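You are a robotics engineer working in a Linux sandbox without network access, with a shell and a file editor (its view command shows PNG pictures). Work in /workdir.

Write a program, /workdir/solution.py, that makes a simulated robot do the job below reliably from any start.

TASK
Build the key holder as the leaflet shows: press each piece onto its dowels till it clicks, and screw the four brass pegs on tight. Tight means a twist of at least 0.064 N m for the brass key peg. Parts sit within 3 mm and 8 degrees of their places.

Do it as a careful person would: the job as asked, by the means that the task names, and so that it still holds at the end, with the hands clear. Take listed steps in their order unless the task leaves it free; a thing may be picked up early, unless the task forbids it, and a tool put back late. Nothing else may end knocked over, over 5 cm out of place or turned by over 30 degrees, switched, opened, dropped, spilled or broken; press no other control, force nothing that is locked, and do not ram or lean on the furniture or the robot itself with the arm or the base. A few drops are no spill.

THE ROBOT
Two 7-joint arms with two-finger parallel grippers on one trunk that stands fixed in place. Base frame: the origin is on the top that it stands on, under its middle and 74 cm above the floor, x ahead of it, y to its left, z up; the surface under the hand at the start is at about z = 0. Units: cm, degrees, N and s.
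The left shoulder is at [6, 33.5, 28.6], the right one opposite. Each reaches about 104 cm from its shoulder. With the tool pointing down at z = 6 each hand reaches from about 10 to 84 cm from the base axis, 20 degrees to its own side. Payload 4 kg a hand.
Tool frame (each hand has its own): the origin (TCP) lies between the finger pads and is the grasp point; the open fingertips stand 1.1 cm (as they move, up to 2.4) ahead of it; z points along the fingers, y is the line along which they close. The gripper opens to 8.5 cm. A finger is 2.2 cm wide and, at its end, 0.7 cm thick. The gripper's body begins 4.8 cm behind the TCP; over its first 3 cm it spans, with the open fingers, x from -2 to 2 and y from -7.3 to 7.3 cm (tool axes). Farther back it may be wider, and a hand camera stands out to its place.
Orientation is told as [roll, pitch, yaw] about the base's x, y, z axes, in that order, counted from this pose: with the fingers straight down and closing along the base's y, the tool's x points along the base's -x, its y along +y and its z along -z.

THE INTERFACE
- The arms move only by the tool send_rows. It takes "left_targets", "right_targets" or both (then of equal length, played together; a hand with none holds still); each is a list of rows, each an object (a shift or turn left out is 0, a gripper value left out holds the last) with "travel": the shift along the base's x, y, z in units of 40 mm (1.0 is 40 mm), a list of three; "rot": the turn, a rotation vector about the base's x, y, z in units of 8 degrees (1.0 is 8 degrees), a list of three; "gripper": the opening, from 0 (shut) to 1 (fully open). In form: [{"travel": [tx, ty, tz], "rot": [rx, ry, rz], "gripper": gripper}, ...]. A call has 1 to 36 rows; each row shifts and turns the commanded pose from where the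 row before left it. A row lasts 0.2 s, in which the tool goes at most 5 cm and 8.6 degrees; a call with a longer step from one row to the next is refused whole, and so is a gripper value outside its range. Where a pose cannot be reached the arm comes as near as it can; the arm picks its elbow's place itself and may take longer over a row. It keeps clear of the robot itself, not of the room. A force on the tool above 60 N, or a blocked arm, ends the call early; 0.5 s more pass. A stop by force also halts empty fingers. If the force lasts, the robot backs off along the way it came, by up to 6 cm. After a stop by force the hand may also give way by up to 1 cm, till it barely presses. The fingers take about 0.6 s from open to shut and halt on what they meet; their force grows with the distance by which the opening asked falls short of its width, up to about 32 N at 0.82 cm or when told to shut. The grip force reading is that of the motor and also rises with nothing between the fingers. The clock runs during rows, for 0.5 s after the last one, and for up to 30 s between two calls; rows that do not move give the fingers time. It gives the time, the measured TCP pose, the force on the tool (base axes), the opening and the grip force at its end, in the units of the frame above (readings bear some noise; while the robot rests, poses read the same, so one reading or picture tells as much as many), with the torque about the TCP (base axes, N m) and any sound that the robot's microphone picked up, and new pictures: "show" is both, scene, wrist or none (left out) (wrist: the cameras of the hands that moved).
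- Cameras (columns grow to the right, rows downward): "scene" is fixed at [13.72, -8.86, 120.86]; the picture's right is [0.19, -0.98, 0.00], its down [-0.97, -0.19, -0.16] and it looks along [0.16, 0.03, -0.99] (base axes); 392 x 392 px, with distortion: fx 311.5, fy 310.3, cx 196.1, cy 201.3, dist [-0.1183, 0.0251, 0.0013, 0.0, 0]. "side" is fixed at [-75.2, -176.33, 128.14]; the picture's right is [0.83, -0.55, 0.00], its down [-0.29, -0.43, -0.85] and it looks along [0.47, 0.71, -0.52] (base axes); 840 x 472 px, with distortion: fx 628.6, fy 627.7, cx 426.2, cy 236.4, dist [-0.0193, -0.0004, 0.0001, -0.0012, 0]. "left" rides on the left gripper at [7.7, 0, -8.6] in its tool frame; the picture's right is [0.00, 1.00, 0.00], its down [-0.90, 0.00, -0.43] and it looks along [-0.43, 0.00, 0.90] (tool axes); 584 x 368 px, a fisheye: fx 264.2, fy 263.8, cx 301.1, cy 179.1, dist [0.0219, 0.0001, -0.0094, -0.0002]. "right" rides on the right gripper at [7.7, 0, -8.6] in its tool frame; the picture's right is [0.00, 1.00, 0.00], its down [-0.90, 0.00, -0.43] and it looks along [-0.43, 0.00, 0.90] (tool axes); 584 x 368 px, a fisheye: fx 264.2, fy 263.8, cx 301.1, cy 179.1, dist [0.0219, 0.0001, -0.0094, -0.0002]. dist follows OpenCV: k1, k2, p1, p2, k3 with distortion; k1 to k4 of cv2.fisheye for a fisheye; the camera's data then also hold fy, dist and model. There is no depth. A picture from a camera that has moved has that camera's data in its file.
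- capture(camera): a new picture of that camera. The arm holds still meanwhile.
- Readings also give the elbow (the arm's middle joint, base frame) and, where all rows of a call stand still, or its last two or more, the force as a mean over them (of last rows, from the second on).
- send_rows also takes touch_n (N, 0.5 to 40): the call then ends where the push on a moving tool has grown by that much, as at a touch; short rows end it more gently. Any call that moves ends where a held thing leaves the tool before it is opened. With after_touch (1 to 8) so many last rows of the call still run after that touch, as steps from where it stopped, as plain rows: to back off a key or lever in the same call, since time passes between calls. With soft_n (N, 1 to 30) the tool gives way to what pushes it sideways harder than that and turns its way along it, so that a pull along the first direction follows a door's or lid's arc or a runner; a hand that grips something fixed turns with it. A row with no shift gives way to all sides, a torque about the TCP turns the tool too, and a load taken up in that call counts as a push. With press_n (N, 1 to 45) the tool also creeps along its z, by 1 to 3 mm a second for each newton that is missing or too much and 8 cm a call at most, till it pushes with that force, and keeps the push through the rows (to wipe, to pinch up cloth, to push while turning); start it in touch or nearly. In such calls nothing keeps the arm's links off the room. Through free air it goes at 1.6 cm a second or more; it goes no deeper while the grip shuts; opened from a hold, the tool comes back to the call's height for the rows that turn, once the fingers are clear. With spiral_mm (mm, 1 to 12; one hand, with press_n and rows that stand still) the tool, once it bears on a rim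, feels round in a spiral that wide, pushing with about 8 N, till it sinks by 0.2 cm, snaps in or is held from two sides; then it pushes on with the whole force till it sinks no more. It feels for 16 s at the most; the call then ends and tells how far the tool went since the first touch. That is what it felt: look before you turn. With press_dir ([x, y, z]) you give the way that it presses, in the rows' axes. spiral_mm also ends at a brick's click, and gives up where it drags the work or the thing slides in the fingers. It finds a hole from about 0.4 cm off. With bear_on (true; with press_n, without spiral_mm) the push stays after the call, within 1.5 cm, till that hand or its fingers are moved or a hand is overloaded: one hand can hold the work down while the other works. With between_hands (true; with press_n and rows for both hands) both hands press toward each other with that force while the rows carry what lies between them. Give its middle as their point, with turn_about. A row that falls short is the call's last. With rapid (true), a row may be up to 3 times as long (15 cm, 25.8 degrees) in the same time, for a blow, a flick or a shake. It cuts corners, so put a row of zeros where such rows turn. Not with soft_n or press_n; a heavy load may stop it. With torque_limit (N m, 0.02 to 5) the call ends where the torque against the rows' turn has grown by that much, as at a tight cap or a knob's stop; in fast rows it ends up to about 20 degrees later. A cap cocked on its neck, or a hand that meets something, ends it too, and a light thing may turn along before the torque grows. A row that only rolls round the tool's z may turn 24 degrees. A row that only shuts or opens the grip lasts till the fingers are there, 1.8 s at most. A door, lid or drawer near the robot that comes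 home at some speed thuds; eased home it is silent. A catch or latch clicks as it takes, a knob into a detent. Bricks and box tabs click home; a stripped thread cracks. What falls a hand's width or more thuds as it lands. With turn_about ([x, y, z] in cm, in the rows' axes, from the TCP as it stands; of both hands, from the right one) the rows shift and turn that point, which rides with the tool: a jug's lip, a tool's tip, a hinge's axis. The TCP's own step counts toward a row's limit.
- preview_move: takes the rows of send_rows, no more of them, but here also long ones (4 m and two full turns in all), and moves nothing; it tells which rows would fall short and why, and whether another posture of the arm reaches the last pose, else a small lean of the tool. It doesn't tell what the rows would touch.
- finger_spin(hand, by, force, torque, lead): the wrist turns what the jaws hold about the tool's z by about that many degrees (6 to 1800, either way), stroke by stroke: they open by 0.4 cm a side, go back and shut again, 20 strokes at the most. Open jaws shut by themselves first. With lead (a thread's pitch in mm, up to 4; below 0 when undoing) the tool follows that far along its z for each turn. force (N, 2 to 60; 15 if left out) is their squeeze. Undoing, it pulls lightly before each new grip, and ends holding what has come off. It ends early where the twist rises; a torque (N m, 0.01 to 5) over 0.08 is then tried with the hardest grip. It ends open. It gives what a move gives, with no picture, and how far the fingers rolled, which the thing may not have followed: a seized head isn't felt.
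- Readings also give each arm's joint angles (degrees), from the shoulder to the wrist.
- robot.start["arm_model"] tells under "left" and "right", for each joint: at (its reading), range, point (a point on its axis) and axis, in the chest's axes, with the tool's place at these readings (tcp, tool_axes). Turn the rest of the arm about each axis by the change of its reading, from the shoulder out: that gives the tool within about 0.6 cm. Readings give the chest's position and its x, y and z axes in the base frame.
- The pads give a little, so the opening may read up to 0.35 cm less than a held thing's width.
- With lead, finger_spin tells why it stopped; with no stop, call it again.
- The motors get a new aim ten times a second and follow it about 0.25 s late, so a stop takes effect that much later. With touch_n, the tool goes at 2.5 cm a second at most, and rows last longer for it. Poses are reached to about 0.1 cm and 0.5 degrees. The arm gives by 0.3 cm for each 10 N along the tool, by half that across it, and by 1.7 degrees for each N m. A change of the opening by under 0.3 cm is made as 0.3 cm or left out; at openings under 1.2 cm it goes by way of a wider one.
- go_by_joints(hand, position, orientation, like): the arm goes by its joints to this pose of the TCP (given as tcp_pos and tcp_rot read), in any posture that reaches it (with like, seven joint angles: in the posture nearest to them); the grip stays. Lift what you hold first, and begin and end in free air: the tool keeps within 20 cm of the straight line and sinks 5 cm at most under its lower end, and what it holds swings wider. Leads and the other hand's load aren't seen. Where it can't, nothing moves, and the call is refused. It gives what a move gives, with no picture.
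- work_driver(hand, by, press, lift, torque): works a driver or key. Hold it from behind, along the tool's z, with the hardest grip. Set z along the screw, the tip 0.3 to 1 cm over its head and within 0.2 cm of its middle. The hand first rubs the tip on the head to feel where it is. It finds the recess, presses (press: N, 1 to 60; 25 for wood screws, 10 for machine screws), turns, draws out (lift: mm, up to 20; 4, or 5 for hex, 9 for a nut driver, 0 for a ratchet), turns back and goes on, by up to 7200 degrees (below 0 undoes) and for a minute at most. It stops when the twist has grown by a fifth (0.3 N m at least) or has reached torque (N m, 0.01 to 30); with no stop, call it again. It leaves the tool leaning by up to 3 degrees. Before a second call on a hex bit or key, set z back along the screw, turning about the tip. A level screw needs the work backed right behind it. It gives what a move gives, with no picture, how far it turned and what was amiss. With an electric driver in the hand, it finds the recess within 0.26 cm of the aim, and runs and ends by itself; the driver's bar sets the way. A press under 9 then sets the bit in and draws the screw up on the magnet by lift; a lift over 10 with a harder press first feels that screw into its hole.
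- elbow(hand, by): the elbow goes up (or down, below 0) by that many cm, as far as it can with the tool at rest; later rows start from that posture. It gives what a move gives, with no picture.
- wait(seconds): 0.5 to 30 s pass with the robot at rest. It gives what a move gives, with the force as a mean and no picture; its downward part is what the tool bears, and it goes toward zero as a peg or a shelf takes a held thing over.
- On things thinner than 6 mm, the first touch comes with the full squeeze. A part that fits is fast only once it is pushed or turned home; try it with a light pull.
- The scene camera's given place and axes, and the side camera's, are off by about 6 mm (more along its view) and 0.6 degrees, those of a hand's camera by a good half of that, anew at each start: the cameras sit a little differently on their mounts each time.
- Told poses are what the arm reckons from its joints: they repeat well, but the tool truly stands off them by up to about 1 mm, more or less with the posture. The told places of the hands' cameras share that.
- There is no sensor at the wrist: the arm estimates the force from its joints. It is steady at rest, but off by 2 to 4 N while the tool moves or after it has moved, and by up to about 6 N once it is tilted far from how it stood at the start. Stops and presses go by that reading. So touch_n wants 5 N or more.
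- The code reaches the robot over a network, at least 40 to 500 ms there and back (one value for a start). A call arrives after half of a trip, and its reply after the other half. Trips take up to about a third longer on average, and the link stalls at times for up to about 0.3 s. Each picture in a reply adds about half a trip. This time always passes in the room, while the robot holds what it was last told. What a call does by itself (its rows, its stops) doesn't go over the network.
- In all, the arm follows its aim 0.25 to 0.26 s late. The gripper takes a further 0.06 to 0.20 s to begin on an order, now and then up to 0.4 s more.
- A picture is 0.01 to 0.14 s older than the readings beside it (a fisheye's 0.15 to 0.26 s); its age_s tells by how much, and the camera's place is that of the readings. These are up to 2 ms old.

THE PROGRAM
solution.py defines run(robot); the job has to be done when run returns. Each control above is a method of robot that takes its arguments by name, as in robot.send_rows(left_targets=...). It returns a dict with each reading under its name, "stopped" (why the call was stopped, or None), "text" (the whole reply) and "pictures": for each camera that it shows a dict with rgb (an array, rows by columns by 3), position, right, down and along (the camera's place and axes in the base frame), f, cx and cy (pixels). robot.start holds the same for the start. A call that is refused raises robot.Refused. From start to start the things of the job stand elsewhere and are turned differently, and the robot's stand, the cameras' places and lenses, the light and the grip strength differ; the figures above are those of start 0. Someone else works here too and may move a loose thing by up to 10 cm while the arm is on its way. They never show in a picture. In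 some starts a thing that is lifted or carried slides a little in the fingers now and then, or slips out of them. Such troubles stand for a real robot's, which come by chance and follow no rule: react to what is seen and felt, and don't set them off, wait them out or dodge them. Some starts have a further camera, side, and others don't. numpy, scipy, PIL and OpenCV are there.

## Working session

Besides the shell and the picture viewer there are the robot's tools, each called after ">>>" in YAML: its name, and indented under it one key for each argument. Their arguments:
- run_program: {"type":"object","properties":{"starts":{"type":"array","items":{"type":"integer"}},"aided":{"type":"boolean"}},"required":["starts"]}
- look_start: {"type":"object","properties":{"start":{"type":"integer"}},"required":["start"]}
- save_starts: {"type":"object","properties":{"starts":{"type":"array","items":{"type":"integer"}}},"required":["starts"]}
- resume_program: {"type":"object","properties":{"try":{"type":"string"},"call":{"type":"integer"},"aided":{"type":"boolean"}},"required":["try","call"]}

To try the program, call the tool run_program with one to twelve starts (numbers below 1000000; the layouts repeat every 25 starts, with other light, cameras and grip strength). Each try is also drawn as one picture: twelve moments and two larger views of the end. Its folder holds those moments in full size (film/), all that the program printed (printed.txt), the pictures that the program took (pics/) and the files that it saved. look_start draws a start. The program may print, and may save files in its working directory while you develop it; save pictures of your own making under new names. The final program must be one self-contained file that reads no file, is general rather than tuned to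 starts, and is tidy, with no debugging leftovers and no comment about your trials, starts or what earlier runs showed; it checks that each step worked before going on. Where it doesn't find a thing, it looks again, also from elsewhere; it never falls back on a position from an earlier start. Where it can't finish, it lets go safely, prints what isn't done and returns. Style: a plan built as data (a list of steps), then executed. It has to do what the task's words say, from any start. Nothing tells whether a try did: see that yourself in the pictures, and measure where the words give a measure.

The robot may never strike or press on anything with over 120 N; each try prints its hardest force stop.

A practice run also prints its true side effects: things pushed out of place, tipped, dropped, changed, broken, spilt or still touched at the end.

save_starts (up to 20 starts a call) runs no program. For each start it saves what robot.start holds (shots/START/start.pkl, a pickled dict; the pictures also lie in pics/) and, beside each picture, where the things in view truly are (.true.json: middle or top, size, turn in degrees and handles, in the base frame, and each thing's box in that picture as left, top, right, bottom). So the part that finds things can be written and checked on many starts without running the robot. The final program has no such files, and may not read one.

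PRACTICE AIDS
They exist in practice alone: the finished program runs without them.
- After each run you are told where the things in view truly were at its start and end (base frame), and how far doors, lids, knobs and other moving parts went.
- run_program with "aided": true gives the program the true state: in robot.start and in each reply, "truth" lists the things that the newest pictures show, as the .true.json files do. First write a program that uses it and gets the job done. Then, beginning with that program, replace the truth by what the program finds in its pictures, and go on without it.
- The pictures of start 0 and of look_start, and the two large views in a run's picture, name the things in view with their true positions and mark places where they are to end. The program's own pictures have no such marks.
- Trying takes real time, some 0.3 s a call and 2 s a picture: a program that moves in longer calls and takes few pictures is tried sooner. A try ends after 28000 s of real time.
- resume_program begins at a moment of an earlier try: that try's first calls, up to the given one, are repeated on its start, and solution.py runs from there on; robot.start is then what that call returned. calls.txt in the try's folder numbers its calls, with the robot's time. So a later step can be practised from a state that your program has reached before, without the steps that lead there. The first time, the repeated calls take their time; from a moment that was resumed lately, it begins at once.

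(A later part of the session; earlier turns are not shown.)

View /workdir/pics/m.png

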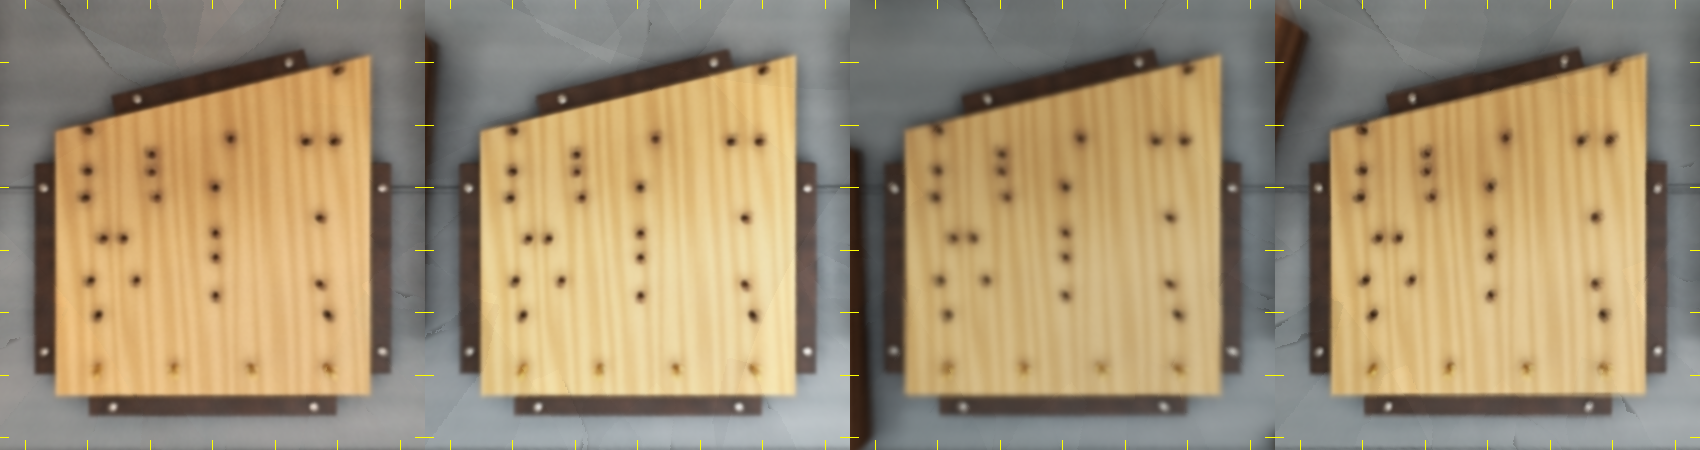

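```bash
cd /workdir; wc -l src/*.py; cat dev/build.sh; cat dev/sub.py; cat src/a_geom.py src/b_kit.py
```

```text
  183 src/a_geom.py
  101 src/b_kit.py
   90 src/bb_gripper.py
  233 src/c_view.py
  224 src/d_hand.py
   92 src/e_room.py
  174 src/ee_parts.py
  280 src/f_bench.py
  218 src/g_plan.py
  141 src/h_take.py
  137 src/i_fit.py
   65 src/j_run.py
 1938 total
#!/bin/bash
# usage: build.sh files...  -> solution.py
cat "$@" > /workdir/solution.py && python -m py_compile /workdir/solution.py && wc -l /workdir/solution.py
def sub(f,a,b,n=1):
    f='/workdir/'+f; s=open(f).read(); assert s.count(a)>=1,(f,a); assert n==0 or s.count(a)==n,(f,a,s.count(a)); open(f,'w').write(s.replace(a,b))
def between(f,a,b,new):
    f='/workdir/'+f; s=open(f).read(); i=s.index(a); j=s.index(b,i) if b else len(s); open(f,'w').write(s[:i]+new+s[j:])
"""Builds the key holder: pieces are pressed onto their dowels, pegs screwed onto their studs.

Lengths are in cm and angles in degrees. Poses are 4 x 4 matrices in the base frame.
"""
import math
from contextlib import suppress
from dataclasses import dataclass, replace
from functools import cached_property, lru_cache
from itertools import islice, permutations, product

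import cv2
import numpy as np
from scipy.optimize import least_squares
from scipy.sparse.csgraph import dijkstra
from scipy.spatial import ConvexHull
from scipy.spatial.distance import cdist
from scipy.spatial.transform import Rotation


# ---------------------------------------------------------------------------------------------
# Poses
# ---------------------------------------------------------------------------------------------

def shift(x=0.0, y=0.0, z=0.0):
    pose = np.eye(4)
    pose[:3, 3] = x, y, z
    return pose


def turn(x=0.0, y=0.0, z=0.0):
    """The turn with this rotation vector."""
    pose = np.eye(4)
    pose[:3, :3] = cv2.Rodrigues(np.radians(np.array([x, y, z], float)))[0]
    return pose


def inverse(pose):
    return np.linalg.inv(pose)


def apply(pose, points):
    return np.asarray(points, float) @ pose[:3, :3].T + pose[:3, 3]


def rotvec(pose):
    return np.degrees(cv2.Rodrigues(np.ascontiguousarray(pose[:3, :3]))[0].ravel())


def heading(vector):
    return math.degrees(math.atan2(vector[1], vector[0]))


def angle_between(u, v):
    return math.degrees(math.acos(np.clip(np.dot(u, v) / math.sqrt(np.dot(u, u) * np.dot(v, v)), -1, 1)))


def wrap(angle, period=360.0):
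    return (angle + period / 2) % period - period / 2


def unit(vectors):
    return vectors / np.maximum(np.linalg.norm(vectors, axis=-1, keepdims=True), 1e-9)


def grid(*ranges):
    return np.stack(np.meshgrid(*ranges, indexing="ij"), axis=-1).reshape(-1, len(ranges))


def nudged(pose, step, axes=np.eye(3)):
    """The pose shifted by step[:3] and turned about its own origin by step[3:], in these axes."""
    out = turn(*(axes @ step[3:])) @ pose
    out[:3, 3] = pose[:3, 3] + axes @ step[:3]
    return out


def difference(pose, other):
    """The step for nudged() that leads from other to pose."""
    return np.r_[pose[:3, 3] - other[:3, 3], rotvec(pose @ inverse(other))]


def distance(pose, other):
    """How far apart two poses are on the table."""
    return float(np.linalg.norm(pose[:2, 3] - other[:2, 3]))


def alike(pose, other):
    """Whether two poses are much the same, apart from their height."""
    return distance(pose, other) < 3 and np.linalg.norm(difference(pose, other)[3:]) < 14


def spun(pose, angle):
    """The pose turned about the vertical through its origin."""
    return nudged(pose, np.array([0, 0, 0, 0, 0, angle]))


def levelled(pose, axis):
    """The pose tilted about its origin so that this axis of its own points up."""
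    upward = pose[:3, :3] @ axis
    return nudged(pose, np.r_[0, 0, 0, unit(np.cross(upward, UP)) * angle_between(upward, UP)])


UP = np.array([0.0, 0.0, 1.0])
DOWN = turn(y=180)


# ---------------------------------------------------------------------------------------------
# Shapes
# ---------------------------------------------------------------------------------------------

def rectangle(width, length, x=0.0, y=0.0):
    return np.array([(1, -1), (1, 1), (-1, 1), (-1, -1)]) * (width / 2, length / 2) + (x, y)


def circle(radius, x=0.0, y=0.0, corners=24):
    angles = np.arange(corners) * 2 * math.pi / corners
    return radius * np.c_[np.cos(angles), np.sin(angles)] + (x, y)


def mirrored(*half):
    """A closed outline from the corners of its right half, given from the bottom up."""
    return np.array([*half, *[(-x, y) for x, y in reversed(half)]], float)


class Solid:
    """An outline, scaled by a profile of (scale, z), with marks painted on its top.

    It keeps points along its edges, each with the edge's direction, the normals of the two faces
    that meet there, and a weight: the length that it stands for, less on long edges.
    """
    CELL = 0.05

    def __init__(self, outline, profile, marks=(), spacing=0.25):
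        self.outline = np.array(outline, float)
        self.scales, self.levels = np.array(profile, float).T
        self.top = self.levels[-1]
        rings = np.array([np.c_[self.outline * s, np.full(len(outline), z)] for s, z in profile])
        self.corners = rings.reshape(-1, 3)
        self.size = np.ptp(self.corners, axis=0)
        sides = zip(self.outline, np.roll(self.outline, -1, axis=0))
        rim = np.concatenate([np.linspace(a, b, math.ceil(math.dist(a, b) / 2), endpoint=False) for a, b in sides])
        self.skin = np.array([np.c_[rim * np.interp(z, self.levels, self.scales), np.full(len(rim), z)]
                              for z in np.linspace(self.levels[0], self.top, 14)])
        following = np.roll(rings, -1, axis=1)
        walls = unit(np.cross(following[:-1] - rings[:-1], rings[1:] - rings[:-1]))
        caps = np.tile(UP, (1, len(outline), 1))
        faces = np.concatenate([-caps, walls, caps])
        edges = []
        for i, j in np.ndindex(*rings.shape[:2]):
            edges.append((rings[i, j], following[i, j], faces[i, j], faces[i + 1, j]))
            if i + 1 < len(rings):
                edges.append((rings[i, j], rings[i + 1, j], walls[i, j - 1], walls[i, j]))
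        for mark in marks:
            mark = np.c_[mark, np.full(len(mark), self.top)]
            edges += [(a, b, UP, UP) for a, b in zip(mark, np.roll(mark, -1, axis=0))][:1 if len(mark) == 2 else None]
        rows = []
        for a, b, first, second in edges:
            weight = min(math.dist(a, b), 20 * spacing)
            count = max(1, round(weight / spacing))
            rows += [np.r_[a + (b - a) * (k + 0.5) / count, unit(b - a), first, second, weight / count] for k in range(count)]
        self.edges = np.array(rows)
        self.origin = self.outline.min(axis=0) - 2 * self.CELL
        cells = (self.outline - self.origin) / self.CELL
        self.mask = np.zeros(np.ceil(cells.max(axis=0))[::-1].astype(int) + 3, np.uint8)
        cv2.fillPoly(self.mask, [np.round(cells).astype(np.int32)], 1)

    def contains(self, points):
        scale = np.interp(points[..., 2], self.levels, self.scales)
        cells = np.round((points[..., :2] / scale[..., None] - self.origin) / self.CELL).astype(int)
        cells = np.clip(cells, 0, np.array(self.mask.shape[::-1]) - 1)
        within = (points[..., 2] > self.levels[0]) & (points[..., 2] < self.top)
        return within & (self.mask[cells[..., 1], cells[..., 0]] > 0)


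def slab(outline, height, marks=()):
    """A flat piece cut to this outline, with its origin at half height."""
    return Solid(outline, [(1, -height / 2), (1, height / 2)], marks)


BOARD_TOP = 1.2
DOWEL_HEIGHT = 0.8
BOARD = Solid([(12.5, -6.4), (12.5, 20.6), (-12.5, 14.6), (-12.5, -6.4)], [(1, 0), (1, BOARD_TOP)], spacing=1.0)
DOWEL = Solid(circle(1, corners=12), [(0.3, 0), (0.3, 0.7), (0.22, DOWEL_HEIGHT)], spacing=0.3)
STUD = Solid(circle(1, corners=12), [(0.27, 0), (0.27, 0.8)], spacing=0.3)


# ---------------------------------------------------------------------------------------------
# The kit, as the leaflet shows it. Board frame: x to the right, y toward the roof.
# ---------------------------------------------------------------------------------------------

@dataclass(eq=False)
class Kind:
    name: str
    solid: Solid
    tint: tuple                     # its mean colour, as in View.tints
    period: float                   # it looks the same after a turn of so many degrees
    holes: list
    holds: list                     # where it is gripped: x, y, and the turn of the fingers' line from y
    lying: np.ndarray = None        # its pose on the table when it lies on its side

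    @property
    def height(self):
        return self.solid.size[2]

    @property
    def round(self):
        return self.holds is ALL_ROUND

    @property
    def rests(self):
        """The poses in which it is laid out on the table, each with its period."""
        standing = (shift(z=self.height / 2), self.period)
        return [standing] if self.lying is None else [standing, (self.lying, self.period or 360)]


def pair(x, y):
    return [(-x, -y), (x, y)]


def bar(name, length, height, tint, hole, offsets):
    holds = [(x, 0, 0) for x in sorted({0, *offsets, *(-x for x in offsets)})]
    return Kind(name, slab(rectangle(length, 1.4), height), tint, 180, pair(hole, 0), holds, shift(z=0.7) @ turn(x=90))


ALL_ROUND = [(0, 0, angle) for angle in range(0, 180, 15)]
PANES = [rectangle(1.35, 1.35, *middle) for middle in rectangle(1.72, 1.72)]
MESH_PITCH = 0.55
OVEN = [rectangle(2.65, 1.75, 0, -0.65), rectangle(5.7, 0.5, 0, 1.5)]

WINDOW = Kind("window", slab(rectangle(4.2, 4.2), 1.6, PANES), (-0.3, -0.2, 0.23), 90, pair(1.1, 0), [(0, 0, 0), (0, 0, 90)])
DOOR = Kind("door", slab(rectangle(4.2, 8.4), 1.6), (-0.7, -0.4, -0.26), 180, pair(0, 2.6), [(0, 0, 90)])
SIEVE = Kind("sieve", slab(circle(1.9, corners=36), 1.6), (0.1, 0.09, 0.07), 90, [(0, 0)], ALL_ROUND)
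PESTLE = Kind("pestle", slab(mirrored((0.5, -2.9), (0.8, -2.5), (0.8, -1.2), (0.5, -0.5), (0.5, 0.5), (0.8, 1.2), (0.8, 2.5), (0.5, 2.9)), 1.8),
              (-1.0, 0.21, 0.1), 180, pair(0, 1.8), [(0, 0, 90)])
POT = Kind("pot", slab(mirrored((1.1, -1.3), (1.8, -0.6), (1.9, 0.2), (1.4, 1.3)), 2.0),
           (-1.1, 0.07, 0.03), 360, pair(0.8, 0), [(0, 0, 0)])
MORTAR = Kind("mortar", slab(mirrored((1.7, -2.2), (1.7, -1.5), (1.0, -0.7), (1.83, 0.6), (1.9, 2.2)), 2.2),
              (-0.35, 0.03, 0.0), 360, pair(0, 1.5), [(0, 1.2, 90)])
STOVE = Kind("stove", slab(rectangle(6.0, 3.8), 2.2, OVEN), (-0.75, 0.76, 0.1), 360, pair(1.8, 0), [(0, 0, 90)])
JAR = Kind("water jar", slab(mirrored((0.85, -1.9), (1.5, -0.8), (1.5, 0.4), (0.7, 1.2), (0.9, 1.9)), 2.0),
           (-0.4, 0.58, 0.3), 360, pair(0, 0.7), [(0, -0.2, 90)])
CHEESE = Kind("cheese", slab(circle(1.3), 1.8), (-0.15, 0.16, 0.74), 0, [(0, 0)], ALL_ROUND)
ROOF = bar("roof", 26.6, 4.0, (-1.05, 0.1, 0.07), 10, [4.3])
LEDGE = bar("ledge", 24.0, 3.2, (-0.8, 0.4, 0.28), 9, [3.15, 4.1])
SHELF = bar("shelf", 8.8, 2.6, (-0.7, 0.4, 0.28), 2.8, [2.2])
BARS = (ROOF, LEDGE, SHELF)
PEG = Kind("brass peg", Solid(circle(1), [(0.88, -1.7), (0.88, -0.63), (0.55, -0.5), (0.55, 0.31), (1, 0.6), (1, 1.45), (0.78, 1.7)]),
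           (-0.5, 0.25, 0.61), 0, [(0, 0)], ALL_ROUND, shift(z=0.95) @ turn(y=-88))


@dataclass(eq=False)
class Step:
    page: int
    kind: Kind
    place: tuple                    # x, y and turn on the board

    @property
    def seat(self):
        x, y, angle = self.place
        return shift(x, y, BOARD_TOP + self.kind.height / 2) @ turn(z=angle)

    @property
    def pins(self):
        pin = STUD if self.kind is PEG else DOWEL
        return [(pin, self.seat @ shift(x, y, -self.kind.height / 2)) for x, y in self.kind.holes]


PLAN = [
    Step(2, WINDOW, (8.4, 13.6, 0)),
    Step(2, DOOR, (8.4, 5.0, 0)),
    Step(2, PEG, (-9, -4.2, 0)),
    Step(2, PEG, (-3, -4.2, 0)),
    Step(2, PEG, (3, -4.2, 0)),
    Step(2, PEG, (9, -4.2, 0)),
    Step(3, SIEVE, (1.4, 13.8, 0)),
    Step(3, PESTLE, (0.2, 8.2, 0)),
    Step(3, POT, (-7.8, 6.0, 0)),
    Step(3, MORTAR, (0.2, 3.0, 0)),
    Step(3, STOVE, (-7.8, 2.7, 0)),
    Step(4, ROOF, (0, 16.8, 13.5)),
    Step(4, LEDGE, (0, 0, 0)),
    Step(4, SHELF, (-7.2, 9.2, 0)),
    Step(4, JAR, (-4.8, 11.9, 0)),
    Step(4, CHEESE, (-9.8, 11.3, 0)),
]
```

```bash
cd /workdir; cat src/bb_gripper.py src/c_view.py src/d_hand.py
```

```text
# ---------------------------------------------------------------------------------------------
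# The gripper's shape, in the tool frame
# ---------------------------------------------------------------------------------------------

CAMERA = np.array([7.7, 0.0, -8.6])


def fingertip(width):
    """How far the fingertips stand ahead of the TCP at this opening."""
    return math.sqrt(5.72 ** 2 - (width / 2 - 0.5) ** 2) - 3.27


def box(xs, ys, zs):
    return np.array([(x, y, z) for x in xs for y in ys for z in zs], float)


def gripper_pieces(width):
    """The corners of the palm and of each finger's pad and links."""
    half, tip = width / 2, fingertip(width)
    finger = [(1.1, [(half, tip), (half + 0.75, tip), (half + 0.8, tip - 3.8), (half, tip - 3.8)]),
              (0.8, [(half + 0.7, tip - 1.3), (half + 1.25, tip - 1.4), (half + 1.5, tip - 3.8), (half + 0.7, tip - 3.8)]),
              (1.4, [(half + 0.2, tip - 3.7), (half + 1.5, tip - 3.7), (half + 3.2, tip - 4.7), (half + 3.2, tip - 5.6),
                     (6.8, -8.8), (3.0, -8.8), (half + 0.2, tip - 4.9)]),
              (1.95, [(half + 0.1, tip - 4.1), (half + 1.2, tip - 4.0), (half + 1.4, tip - 4.8), (2.0, -8.0), (0.7, -7.6)])]
    pieces = [np.array([(x, side * y, z) for x in (-thick, thick) for y, z in outline])
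              for side in (-1, 1) for thick, outline in finger]
    return [*pieces, box((-3.1, 3.1), (-3.6, 3.6), (-10, -6.6))]


def drum(radius, low, high, x=0.0, y=0.0):
    return np.array([(*corner, z) for corner in circle(radius, x, y, 12) for z in (low, high)])


def limb(radius, start, end):
    """The corners of a rounded rod."""
    ball = radius * unit(np.r_[np.eye(3), -np.eye(3), box((-1, 1), (-1, 1), (-1, 1))])
    return np.r_[start + ball, end + ball]


def filled(corners, spacing):
    """Points on the surface of the convex body with these corners."""
    points = []
    for a, b, c in corners[ConvexHull(corners).simplices]:
        count = math.ceil(max(np.linalg.norm([b - a, c - a, c - b], axis=1)) / spacing)
        shares = np.array([(i, j) for i in range(count + 1) for j in range(count + 1 - i)]) / count
        points.append(a + shares @ np.array([b - a, c - a]))
    points = np.concatenate([corners, *points])
    first = np.unique(np.round(points / (0.7 * spacing)), axis=0, return_index=True)[1]
    return np.r_[corners, points[first]]


WRIST_PIECES = [drum(3.9, -26, -10), drum(5.0, -35, -26), box((-5.6, 3), (-2, 2), (-12, -8.3)),
                box((3, 9.7), (-2, 2), (-12, -8.2)), box((3, 7.4), (-4.7, 4.7), (-16.7, -13.8))]
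WRIST_SHAPE = np.concatenate([filled(piece, 1.5) for piece in WRIST_PIECES])


def hand_shape(width):
    """Points on the fingers, the camera and the wrist."""
    return rounded_hand_shape(math.ceil(width * 5) / 5)


@lru_cache(maxsize=None)
def rounded_hand_shape(width):
    pieces = gripper_pieces(width)
    return np.concatenate([WRIST_SHAPE, *(filled(piece, 0.4 if piece[:, 2].min() > -3 else 1.0) for piece in pieces)])


class Hull:
    """A convex obstacle."""

    def __init__(self, corners):
        self.corners = corners
        self.planes = np.unique(np.round(ConvexHull(corners).equations, 4), axis=0)
        self.low, self.high = corners.min(axis=0), corners.max(axis=0)


def gaps(points, hulls, enough=2.0):
    """The gap between the points and each of the obstacles, as far as it is below enough."""
    found, low, high = np.full(len(hulls), enough), points.min(axis=0) - enough, points.max(axis=0) + enough
    for index, hull in enumerate(hulls):
        if (low < hull.high).all() and (high > hull.low).all():
            near = points[((points > hull.low - enough) & (points < hull.high + enough)).all(axis=1)]
            found[index] = (near @ hull.planes[:, :3].T + hull.planes[:, 3]).max(axis=1).min(initial=enough)
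    return found


def clearance(points, hulls, enough=2.0):
    return gaps(points, hulls, enough).min(initial=enough)


# ---------------------------------------------------------------------------------------------
# Pictures, and fitting shapes to them
# ---------------------------------------------------------------------------------------------

def sample(image, pixels):
    flat = pixels.reshape(len(pixels), -1, 2).astype(np.float32)
    values = cv2.remap(image, flat[..., 0], flat[..., 1], cv2.INTER_LINEAR, borderMode=cv2.BORDER_REPLICATE)
    return values.reshape(pixels.shape[:-1] + image.shape[2:])


class View:
    """A camera's picture; mount is the correction of the camera's told pose."""
    DIRECTIONS = 12
    ANGLES = np.linspace(0, 1.5, 600)

    def __init__(self, picture, mount=np.eye(4)):
        left, _, right = np.linalg.svd(np.array([picture[k] for k in ("right", "down", "along")], float).T)
        self.picture = picture
        self.told = shift(*picture["position"])
        self.told[:3, :3] = left @ right
        self.pose = self.told @ mount
        self.focal = np.array([picture["f"], picture["fy"]])
        self.centre = np.array([picture["cx"], picture["cy"]])
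        lens = np.array(picture["dist"], float)
        radii, lens = (self.ANGLES, lens[:4]) if picture["model"] == "fisheye" else (np.tan(self.ANGLES), lens[[0, 1, 4]])
        self.radii = np.maximum.accumulate(radii * np.polyval([*lens[::-1], 1.0], radii ** 2))
        self.image = cv2.GaussianBlur(np.asarray(picture["rgb"], np.float32), (0, 0), 0.6)
        self.pixels = np.dstack(np.indices(self.image.shape[:2])[::-1]).astype(np.float32)
        self.free = np.linalg.norm((self.pixels - self.centre) / self.focal, axis=2) < 1.1
        self.free[:3] = self.free[-3:] = self.free[:, :3] = self.free[:, -3:] = False

    @property
    def eye(self):
        return self.pose[:3, 3]

    def reduced(self, factor):
        """The same view with fewer pixels."""
        image, free = (cv2.resize(each, None, fx=factor, fy=factor, interpolation=cv2.INTER_AREA)
                       for each in (self.image, self.free.astype(np.float32)))
        (f, fy), (cx, cy) = self.focal * factor, (self.centre + 0.5) * factor - 0.5
        view = View({**self.picture, "rgb": image, "f": f, "fy": fy, "cx": cx, "cy": cy}, inverse(self.told) @ self.pose)
        view.free = free > 0.9
        return view

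    def project(self, points):
        local = (points - self.eye) @ self.pose[:3, :3]
        aside = np.hypot(local[..., 0], local[..., 1]) + 1e-9
        radius = np.interp(np.arctan2(aside, local[..., 2]), self.ANGLES, self.radii)
        return local[..., :2] * (radius / aside)[..., None] * self.focal + self.centre

    def rays(self, pixels):
        """The directions of these pixels in the camera's frame."""
        flat = (pixels - self.centre) / self.focal
        angle = np.interp(np.linalg.norm(flat, axis=-1, keepdims=True), self.radii, self.ANGLES)
        return np.concatenate([unit(flat) * np.sin(angle), np.cos(angle)], axis=-1)

    @cached_property
    def all_rays(self):
        return self.rays(self.pixels).astype(np.float32)

    def on_level(self, pixels, z):
        """Where the rays of these pixels meet the level z."""
        rays = self.rays(pixels) @ self.pose[:3, :3].T
        return self.eye + rays * (z - self.eye[2]) / np.minimum(rays[..., 2:], -0.05)

    def scale(self, point):
        """Pixels to the cm at this point."""
        return self.focal[0] / np.linalg.norm(point - self.eye)

    def hidden_by(self, corners, margin=0.0):
        """The pixels whose rays meet the convex body with these corners, grown by the margin."""
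        corners = apply(inverse(self.pose), corners)
        middle = corners.mean(axis=0)
        radius = np.linalg.norm(corners - middle, axis=1).max() + 2 * margin
        pixels = self.all_rays @ middle > (math.sqrt(middle @ middle - radius ** 2) if middle @ middle > radius ** 2 else -math.inf)
        planes = Hull(corners).planes.astype(np.float32)
        slopes = planes[:, :3] @ self.all_rays[pixels].T + 1e-12
        depths = (margin - planes[:, 3:]) / slopes
        pixels[pixels] = np.where(slopes < 0, depths, 0).max(axis=0) < np.where(slopes > 0, depths, 1e6).min(axis=0)
        return pixels

    def silhouette(self, solid, pose):
        """The pixels that a solid in this pose takes up."""
        mask = np.zeros(self.free.shape, np.uint8)
        rings = np.round(self.project(apply(pose, solid.skin)) * 8).astype(np.int32)
        for ring in rings:
            cv2.fillPoly(mask, [ring], 1, shift=3)
        return mask > 0

    def shows(self, pixels, mask=None):
        cells = np.clip(np.round(pixels).astype(int), 0, np.array(self.free.shape[::-1]) - 1)
        return (self.free if mask is None else mask)[cells[..., 1], cells[..., 0]]

    @cached_property
    def edges(self):
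        """For each direction, how clearly an edge with that normal runs through each pixel."""
        logs = np.log(self.image + 25)
        gx, gy = (cv2.Sobel(logs, cv2.CV_32F, *d, scale=1 / 8) for d in ((1, 0), (0, 1)))
        xx, xy, yy = (cv2.GaussianBlur((a * b).mean(axis=2), (0, 0), 0.8) for a, b in ((gx, gx), (gx, gy), (gy, gy)))
        strength = np.sqrt(np.hypot(xx - yy, 2 * xy))
        strength = strength ** 2 / (strength ** 2 + 0.02 ** 2)
        normal = 0.5 * np.arctan2(2 * xy, xx - yy)
        return np.array([strength * np.cos(normal - k * math.pi / self.DIRECTIONS) ** 8
                         for k in range(self.DIRECTIONS)], np.float32)

    @cached_property
    def tints(self):
        """Each pixel's lightness, redness and yellowness, as logarithms against the grey table top."""
        red, green, blue = np.moveaxis(np.log(self.image + 10), 2, 0)
        tints = np.dstack([(red + green + blue) / 3, red - green, green - blue])
        tone = np.array([math.log(135), 0, 0], np.float32)
        for width in ((0.7, 0.2, 0.2), (0.35, 0.07, 0.07), (0.3, 0.05, 0.05)):
            grey = (np.abs(tints - tone) < width).all(axis=2) & self.free
            if grey.sum() > 500:
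                tone = np.median(tints[grey], axis=0)
        return tints - tone


def visible_edges(view, bodies, blockers=(), depth=True):
    """Points, directions and lengths of the edges that the camera sees of (solid, pose) bodies."""
    found = []
    for solid, pose in bodies:
        edges = solid.edges
        sight = unit(apply(inverse(pose), view.eye) - edges[:, :3])
        first, second = (sight * edges[:, 6:9]).sum(axis=1), (sight * edges[:, 9:12]).sum(axis=1)
        bend = (edges[:, 6:9] * edges[:, 9:12]).sum(axis=1)
        wide = np.minimum(first, second) * view.scale(pose[:3, 3]) > 2.5
        keep = (first * second < 0) | (wide & ((bend < 0.75) | (bend > 0.9999)) & (solid not in (DOWEL, STUD)))
        keep &= np.abs((sight * edges[:, 3:6]).sum(axis=1)) < 0.93
        edges, sight = edges[keep], sight[keep]
        if depth and solid not in (DOWEL, STUD, BOARD):
            start = edges[:, :3] + 0.08 * unit(edges[:, 6:9] + edges[:, 9:12])
            path = start[:, None] + sight[:, None] * np.arange(0.2, 3.5, 0.25)[:, None]
            edges = edges[~solid.contains(path).any(axis=1)]
        found.append(np.c_[apply(pose, edges[:, :3]), edges[:, 3:6] @ pose[:3, :3].T, edges[:, 12]])
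    found = np.concatenate(found)
    sight = unit(view.eye - found[:, :3])
    for solid, pose in blockers:
        near = np.linalg.norm(found[:, :3] - pose[:3, 3], axis=1) < np.linalg.norm(solid.size) / 2 + 6
        path = found[near, None, :3] + sight[near, None] * np.arange(0.4, 7, 0.3)[:, None]
        near[near] = solid.contains(apply(inverse(pose), path)).any(axis=1)
        found, sight = found[~near], sight[~near]
    return found[:, :3], found[:, 3:6], found[:, 6]


def image_normals(view, points, directions):
    pixels = view.project(points)
    along = unit(view.project(points + 0.01 * directions) - pixels)
    return pixels, np.c_[-along[:, 1], along[:, 0]]


def best_shift(view, bodies, reach, mask=None, depth=False):
    """The shift in pixels at which the edges of the bodies match the picture best, and how well."""
    points, directions, lengths = visible_edges(view, bodies, depth=depth)
    pixels, normals = image_normals(view, points, directions)
    shown = np.flatnonzero(view.shows(pixels, mask))
    if len(shown) < max(8, 0.3 * len(points)):
        return np.zeros(2), 0.0
    shown = shown[::max(1, len(shown) // 90)]
    bins = np.round(np.arctan2(normals[shown, 1], normals[shown, 0]) * View.DIRECTIONS / math.pi).astype(int)
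    steps = np.arange(-reach, reach + 1)
    cells = np.round(pixels[shown]).astype(int)
    columns = np.clip(cells[:, 0, None] + steps, 0, view.free.shape[1] - 1)
    rows = np.clip(cells[:, 1, None] + steps, 0, view.free.shape[0] - 1)
    values = view.edges[bins[:, None, None] % View.DIRECTIONS, rows[:, :, None], columns[:, None, :]]
    scores = np.tensordot(lengths[shown] / lengths[shown].sum(), values, 1)
    row, column = np.unravel_index(scores.argmax(), scores.shape)
    return steps[[column, row]].astype(float), float(scores[row, column])


def shifted_in_picture(view, pose, pixels):
    """The pose moved on its level so that its origin moves by these pixels."""
    origin = pose[:3, 3]
    return shift(*(view.on_level(view.project(origin) + pixels, origin[2]) - origin)) @ pose


@dataclass
class Fit:
    pose: np.ndarray
    support: float          # the share of the expected edges that the picture bears out
    seen: float             # the share of them that lies in the picture's free part
    spread: np.ndarray      # covariance of the step for nudged()


def refine(view, bodies, pose, slack, axes=np.eye(3), blockers=(), mask=None, windows=(2.5, 2.0, 1.5, 1.0, 1.0, 0.8)):
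    """Moves a group of bodies, given in the frame pose, onto the picture's edges.

    slack says how far the pose may be off, as a step for nudged() in these axes.
    """
    slack = np.maximum(np.array(slack, float), 1e-4)
    start, total = pose, np.zeros(6)
    offsets = np.arange(-6, 6.1, 0.5)
    local = None
    for count, window in enumerate(windows):
        if count in (0, 2):
            points, directions, lengths = visible_edges(view, [(s, pose @ p) for s, p in bodies], blockers)
            shown = view.shows(view.project(points), mask)
            if shown.sum() < 8:
                return Fit(pose, 0.0, 0.0, np.diag(slack ** 2))
            seen = lengths[shown].sum() / lengths.sum()
            local, axial, lengths = apply(inverse(pose), points[shown]), directions[shown] @ pose[:3, :3], lengths[shown]
        points = apply(pose, local)
        pixels, normals = image_normals(view, points, axial @ pose[:3, :3].T)
        along = np.c_[normals[:, 1], -normals[:, 0]]
        grid = (pixels[:, None, None] + normals[:, None, None] * offsets[:, None, None]
                + along[:, None, None] * np.array([-1.0, 0, 1.0])[:, None])
        colours = sample(view.image, grid).mean(axis=2)
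        light = (colours + 10) ** 1.6
        slope = np.sqrt(((light[:, 2:] - light[:, :-2]) ** 2).mean(axis=2))
        contrast = np.sqrt(((colours[:, 2:] - colours[:, :-2]) ** 2).mean(axis=2)) / (colours[:, 1:-1].mean(axis=2) + 25)
        clarity = contrast / (contrast + 0.035)
        peaks = (slope[:, 1:-1] >= slope[:, :-2]) & (slope[:, 1:-1] > slope[:, 2:])
        at = (peaks * clarity[:, 1:-1] ** 2 * np.exp(-0.5 * (offsets[2:-2] / window) ** 2)).argmax(axis=1) + 1
        index = np.arange(len(at))
        before, peak, after = (slope[index, at + k] for k in (-1, 0, 1))
        miss = offsets[at + 1] + np.clip(0.25 * (before - after) / np.minimum(before - 2 * peak + after, -1e-6), -0.3, 0.3)
        clear = clarity[index, at] * peaks[index, at - 1]
        pull = np.stack([((view.project(points + 0.01 * axis) - pixels) * normals).sum(axis=1) / 0.01
                         for axis in axes.T], axis=1)
        jacobian = np.c_[pull, np.cross((points - pose[:3, 3]) @ axes, pull) * math.pi / 180]
        worth = clear ** 2 * np.minimum(1.0, lengths * view.scale(pose[:3, 3]) / 6) / 0.4 ** 2
        step = np.zeros(6)
        for _ in range(4):
            weights = worth / (1 + ((miss - jacobian @ step) / (0.6 * window)) ** 2) ** 2
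            information = (jacobian.T * weights) @ jacobian + np.diag(slack ** -2)
            step = np.linalg.solve(information, (jacobian.T * weights) @ miss - total / slack ** 2)
        total += step
        pose = nudged(start, total, axes)
    sharp = contrast[index, at] - np.percentile(contrast, 40, axis=1)
    agree = np.clip((sharp - 0.008) / 0.02, 0, 1) * np.exp(-0.5 * ((miss - jacobian @ step) / 0.9) ** 2)
    return Fit(pose, float(np.average(agree, weights=lengths)), float(seen), np.linalg.inv(information))


# ---------------------------------------------------------------------------------------------
# The arms
# ---------------------------------------------------------------------------------------------

CRUISE = 6.3                        # a height that clears the parts and the finished board


class Setback(Exception):
    """Something did not go as meant; the step can be tried anew."""


class Impasse(Exception):
    """The job cannot be finished."""


class NoWay(Setback):
    """There is no free way to a pose; the hand has not moved."""


def line(start, goal, step=3.0, swing=8.0):
    """The poses on the straight way from start to goal."""
    change = difference(goal, start)
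    count = max(1, math.ceil(np.linalg.norm(change[:3]) / step), math.ceil(np.linalg.norm(change[3:]) / swing))
    return [nudged(start, change * (k + 1) / count) for k in range(count)]


def rows_through(start, poses):
    steps = [difference(pose, before) for before, pose in zip([start, *poses], poses)]
    return [{"travel": (step[:3] / 4).tolist(), "rot": (step[3:] / 8).tolist()} for step in steps]


class Link:
    """The robot and its latest readings."""

    def __init__(self, robot):
        self.robot = robot
        self.reading = robot.start
        self.clicks = 0

    def call(self, control, **arguments):
        try:
            reply = getattr(self.robot, control)(**arguments)
        except self.robot.Refused as refusal:
            raise Setback(f"{control} was refused: {refusal}") from refusal
        if "left_tcp_pos" in reply:
            self.reading = reply
        self.clicks += any(sound in str(reply.get("heard")) for sound in ("snap", "click"))
        return reply


class Hand:
    """One arm. It moves in polar coordinates round its shoulder, in which no joint winds up."""
    UPPER_ARM, FOREARM, WRIST = 42.1, 31.4, 31.0
    SWIVELS = circle(1, corners=72)[:37]
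    OPEN = 8.5

    def __init__(self, link, name):
        self.link, self.name = link, name
        self.side = 1 if name == "left" else -1
        x, y, _ = link.reading["arm_model"][name]["point"][0]
        self.shoulder = np.array(link.reading["chest position"]) + (x, y, 0)
        self.mount = np.eye(4)      # the correction of the camera's told pose
        self.board = None           # the board's pose as this arm reckons it
        self.holding = None
        self.held = None            # the held part's pose in the tool frame

    def read(self, what):
        return self.link.reading[f"{self.name}_{what}"]

    @property
    def pose(self):
        pose = shift(*self.read("tcp_pos"))
        pose[:3, :3] = Rotation.from_euler("xyz", self.read("tcp_rot"), degrees=True).as_matrix()
        return pose @ DOWN

    @property
    def width(self):
        return self.read("width")

    def polar(self, pose):
        """Bearing, radius, height, the tool's twist from the bearing, and its lean."""
        offset = pose[:3, 3] - self.shoulder
        bearing = heading(offset)
        local = turn(z=-bearing) @ pose
        lean = unit(np.array([local[1, 2], -local[0, 2], 0])) * angle_between(-UP, local[:3, 2])
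        twist = self.side * heading(-(turn(*-lean) @ local)[:3, 0]) % 360
        return np.array([bearing, math.hypot(*offset[:2]), pose[2, 3], twist, lean[0], lean[1]])

    def from_polar(self, bearing, radius, z, twist, lean_x=0.0, lean_y=0.0):
        return (shift(*self.shoulder[:2], z) @ turn(z=bearing) @ shift(radius)
                @ turn(lean_x, lean_y) @ turn(z=self.side * twist) @ DOWN)

    def present_polar(self):
        place = self.polar(self.pose)
        expected = 180 - self.read("joint angles")[6]
        place[3] = expected + wrap(place[3] - expected)
        return place

    def arc(self, start, goal):
        """The places on the way between two places in polar coordinates."""
        probes = [self.from_polar(*place) for place in np.linspace(start, goal, 7)]
        steps = np.array([difference(b, a) for a, b in zip(probes, probes[1:])])
        longest = max(np.linalg.norm(steps[:, :3], axis=1).max() / 4.0, np.linalg.norm(steps[:, 3:], axis=1).max() / 8.0)
        return np.linspace(start, goal, math.ceil(6 * longest) + 1)

    def ways(self, ends, free):
        """Ways between two places in polar coordinates on which all places are free, the shortest first."""
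        stops = np.r_[ends, ends + (0, 0, 8, 0, 0, 0),
                      grid(self.side * np.arange(-80, 81, 20), (33, 45, 57), (9, 21), np.unique([*ends[:, 3], 180]), [0], [0])]
        bearing, radius, z, twist, *lean = np.moveaxis(stops[:, None] - stops, 2, 0)
        travel = np.linalg.norm([np.radians(bearing) * (stops[:, None, 1] + stops[:, 1]) / 2, radius, z], axis=0)
        lengths = 12 + travel + np.linalg.norm([bearing + self.side * twist, *lean], axis=0) / 3

        @lru_cache(maxsize=None)
        def passable(a, b):
            return all(map(free, self.arc(stops[a], stops[b])[::-1 if b == 1 else 1]))

        for _ in range(300):
            onward, legs = dijkstra(lengths.T, indices=1, return_predecessors=True)[1], []
            if onward[0] < 0:
                return
            while not legs or legs[-1][1] != 1:
                last = legs[-1][1] if legs else 0
                legs.append((last, onward[last]))
            blocked = next((leg for leg in legs if not passable(*leg)), None)
            if blocked is None:
                yield np.concatenate([self.arc(stops[a], stops[b]) for a, b in legs])
            lengths[blocked or legs[-1]] = math.inf
            if blocked and not free(stops[blocked[1]]):
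                lengths[:, blocked[1]] = math.inf

    def posture(self, pose, leeway=0):
        """About where the elbow will be and how far the arm will be rolled, or None if the pose is out of reach.

        The arm is taken to keep its joints' angles small. Poses at which the shoulder or the wrist
        would come near to flipping count as out of reach; leeway lets them come nearer.
        """
        reach = apply(pose, (0, 0, -self.WRIST)) - self.shoulder
        span = np.linalg.norm(reach)
        if not 25.3 < span < 72.4:
            return None
        ahead = (span ** 2 + self.UPPER_ARM ** 2 - self.FOREARM ** 2) / (2 * span)
        rise = 90 - angle_between(reach, UP)
        elbows = apply(turn(z=heading(reach)) @ turn(y=-rise), np.c_[np.full(len(self.SWIVELS), ahead),
                                                                    math.sqrt(self.UPPER_ARM ** 2 - ahead ** 2) * self.SWIVELS])
        limbs = unit(np.array(np.broadcast_arrays(UP, elbows, reach - elbows, pose[:3, 2])))
        hinges = np.array(np.broadcast_arrays((0, 1, 0), *unit(np.cross(limbs[:-1], limbs[1:])), -pose[:3, 1]))
        bends, rolls = (np.degrees(np.arccos(np.clip((axes[:-1] * axes[1:]).sum(axis=2), -1, 1))) for axes in (limbs, hinges))
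        best = ((bends ** 2).sum(axis=0) + (rolls ** 2).sum(axis=0)).argmin()
        if bends[0].min() < 10 - leeway / 2 or (rolls[1:, best] > (100 + leeway, 100 + leeway, 168 + leeway / 2)).any():
            return None
        if not min(22, 5 + angle_between(pose[:3, 2], -UP)) - leeway / 2 < bends[2, best] < 110:
            return None
        return self.shoulder + elbows[best], rolls[1:, best]

    def spine(self, pose):
        """Points along the arm when the tool is in this pose."""
        wrist, posture = apply(pose, (0, 0, -self.WRIST)), self.posture(pose, 10)
        joints = [self.shoulder, posture[0] if posture else wrist, wrist, pose[:3, 3]]
        return np.concatenate([np.linspace(a, b, 5)[1:] for a, b in zip(joints, joints[1:])])

    def can_follow(self, poses):
        poses = poses[(len(poses) - 1) % 3::3][:36]
        reply = self.link.call("preview_move", **{f"{self.name}_targets": rows_through(self.pose, poses)})
        return "every row is in reach" in reply["text"]

    def play(self, rows, **options):
        """Plays rows until they end or are stopped, and gives the last reply."""
        for first in range(0, len(rows), 36):
            reply = self.link.call("send_rows", **{f"{self.name}_targets": rows[first:first + 36]}, **options)
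            if self.holding:
                self.holding.pose = self.pose @ self.held
                if self.width < 0.5 or "left the tool" in (reply["stopped"] or ""):
                    raise Setback(f"the {self.holding.kind.name} slipped out of the fingers")
            if reply["stopped"]:
                break
        return reply

    def follow(self, poses, opening=None, rest=0, **options):
        rows = rows_through(self.pose, poses) + [{}] * rest
        if opening is not None:
            rows[0] = {**rows[0], "gripper": min(1.0, opening / self.OPEN)}
        return self.play(rows, **options)

    def move(self, goal, step=3.0, swing=8.0, **options):
        return self.follow(line(self.pose, goal, step, swing), **options)

    def settle(self, goal, gap=0.04, angle=0.25):
        """Goes to a pose close by and takes out what the joints' friction leaves."""
        for _ in range(4):
            miss = difference(goal, self.pose)
            if np.linalg.norm(miss[:3]) < gap and np.linalg.norm(miss[3:]) < angle:
                break
            self.move(goal, 1.0, 4.0, rest=1)

    def grip(self, opening):
        self.play([{"gripper": min(1.0, opening / self.OPEN)}, {}])

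    def release(self, margin):
        self.holding = None
        self.grip(self.width + margin)

    def shape(self, width):
        """Points on the hand and on what it holds, in the tool frame."""
        load = [apply(self.held, self.holding.kind.solid.edges[:, :3])] if self.holding else []
        return np.concatenate([hand_shape(width), *load])

    def over(self, pose):
        """The pose straight above this one in which the hand and its load are at cruising height, at any opening."""
        return shift(z=max(0, CRUISE - apply(pose, self.shape(1))[:, 2].min())) @ pose

    def rise(self):
        goal = self.over(self.pose)
        if goal[2, 3] > self.pose[2, 3] + 0.3:
            self.move(goal, 2.0, rest=1)

    def body(self):
        """The corners of the arm's foot, upper arm and forearm, and of the pieces of its wrist and gripper."""
        pose, elbow = self.pose, np.array(self.read("elbow"))
        return [drum(4.9, 0, self.shoulder[2], *self.shoulder[:2]), limb(6.5, self.shoulder, elbow),
                limb(6.0, elbow, apply(pose, (0, 0, -self.WRIST))),
                *(apply(pose, piece) for piece in WRIST_PIECES + gripper_pieces(self.width))]
```

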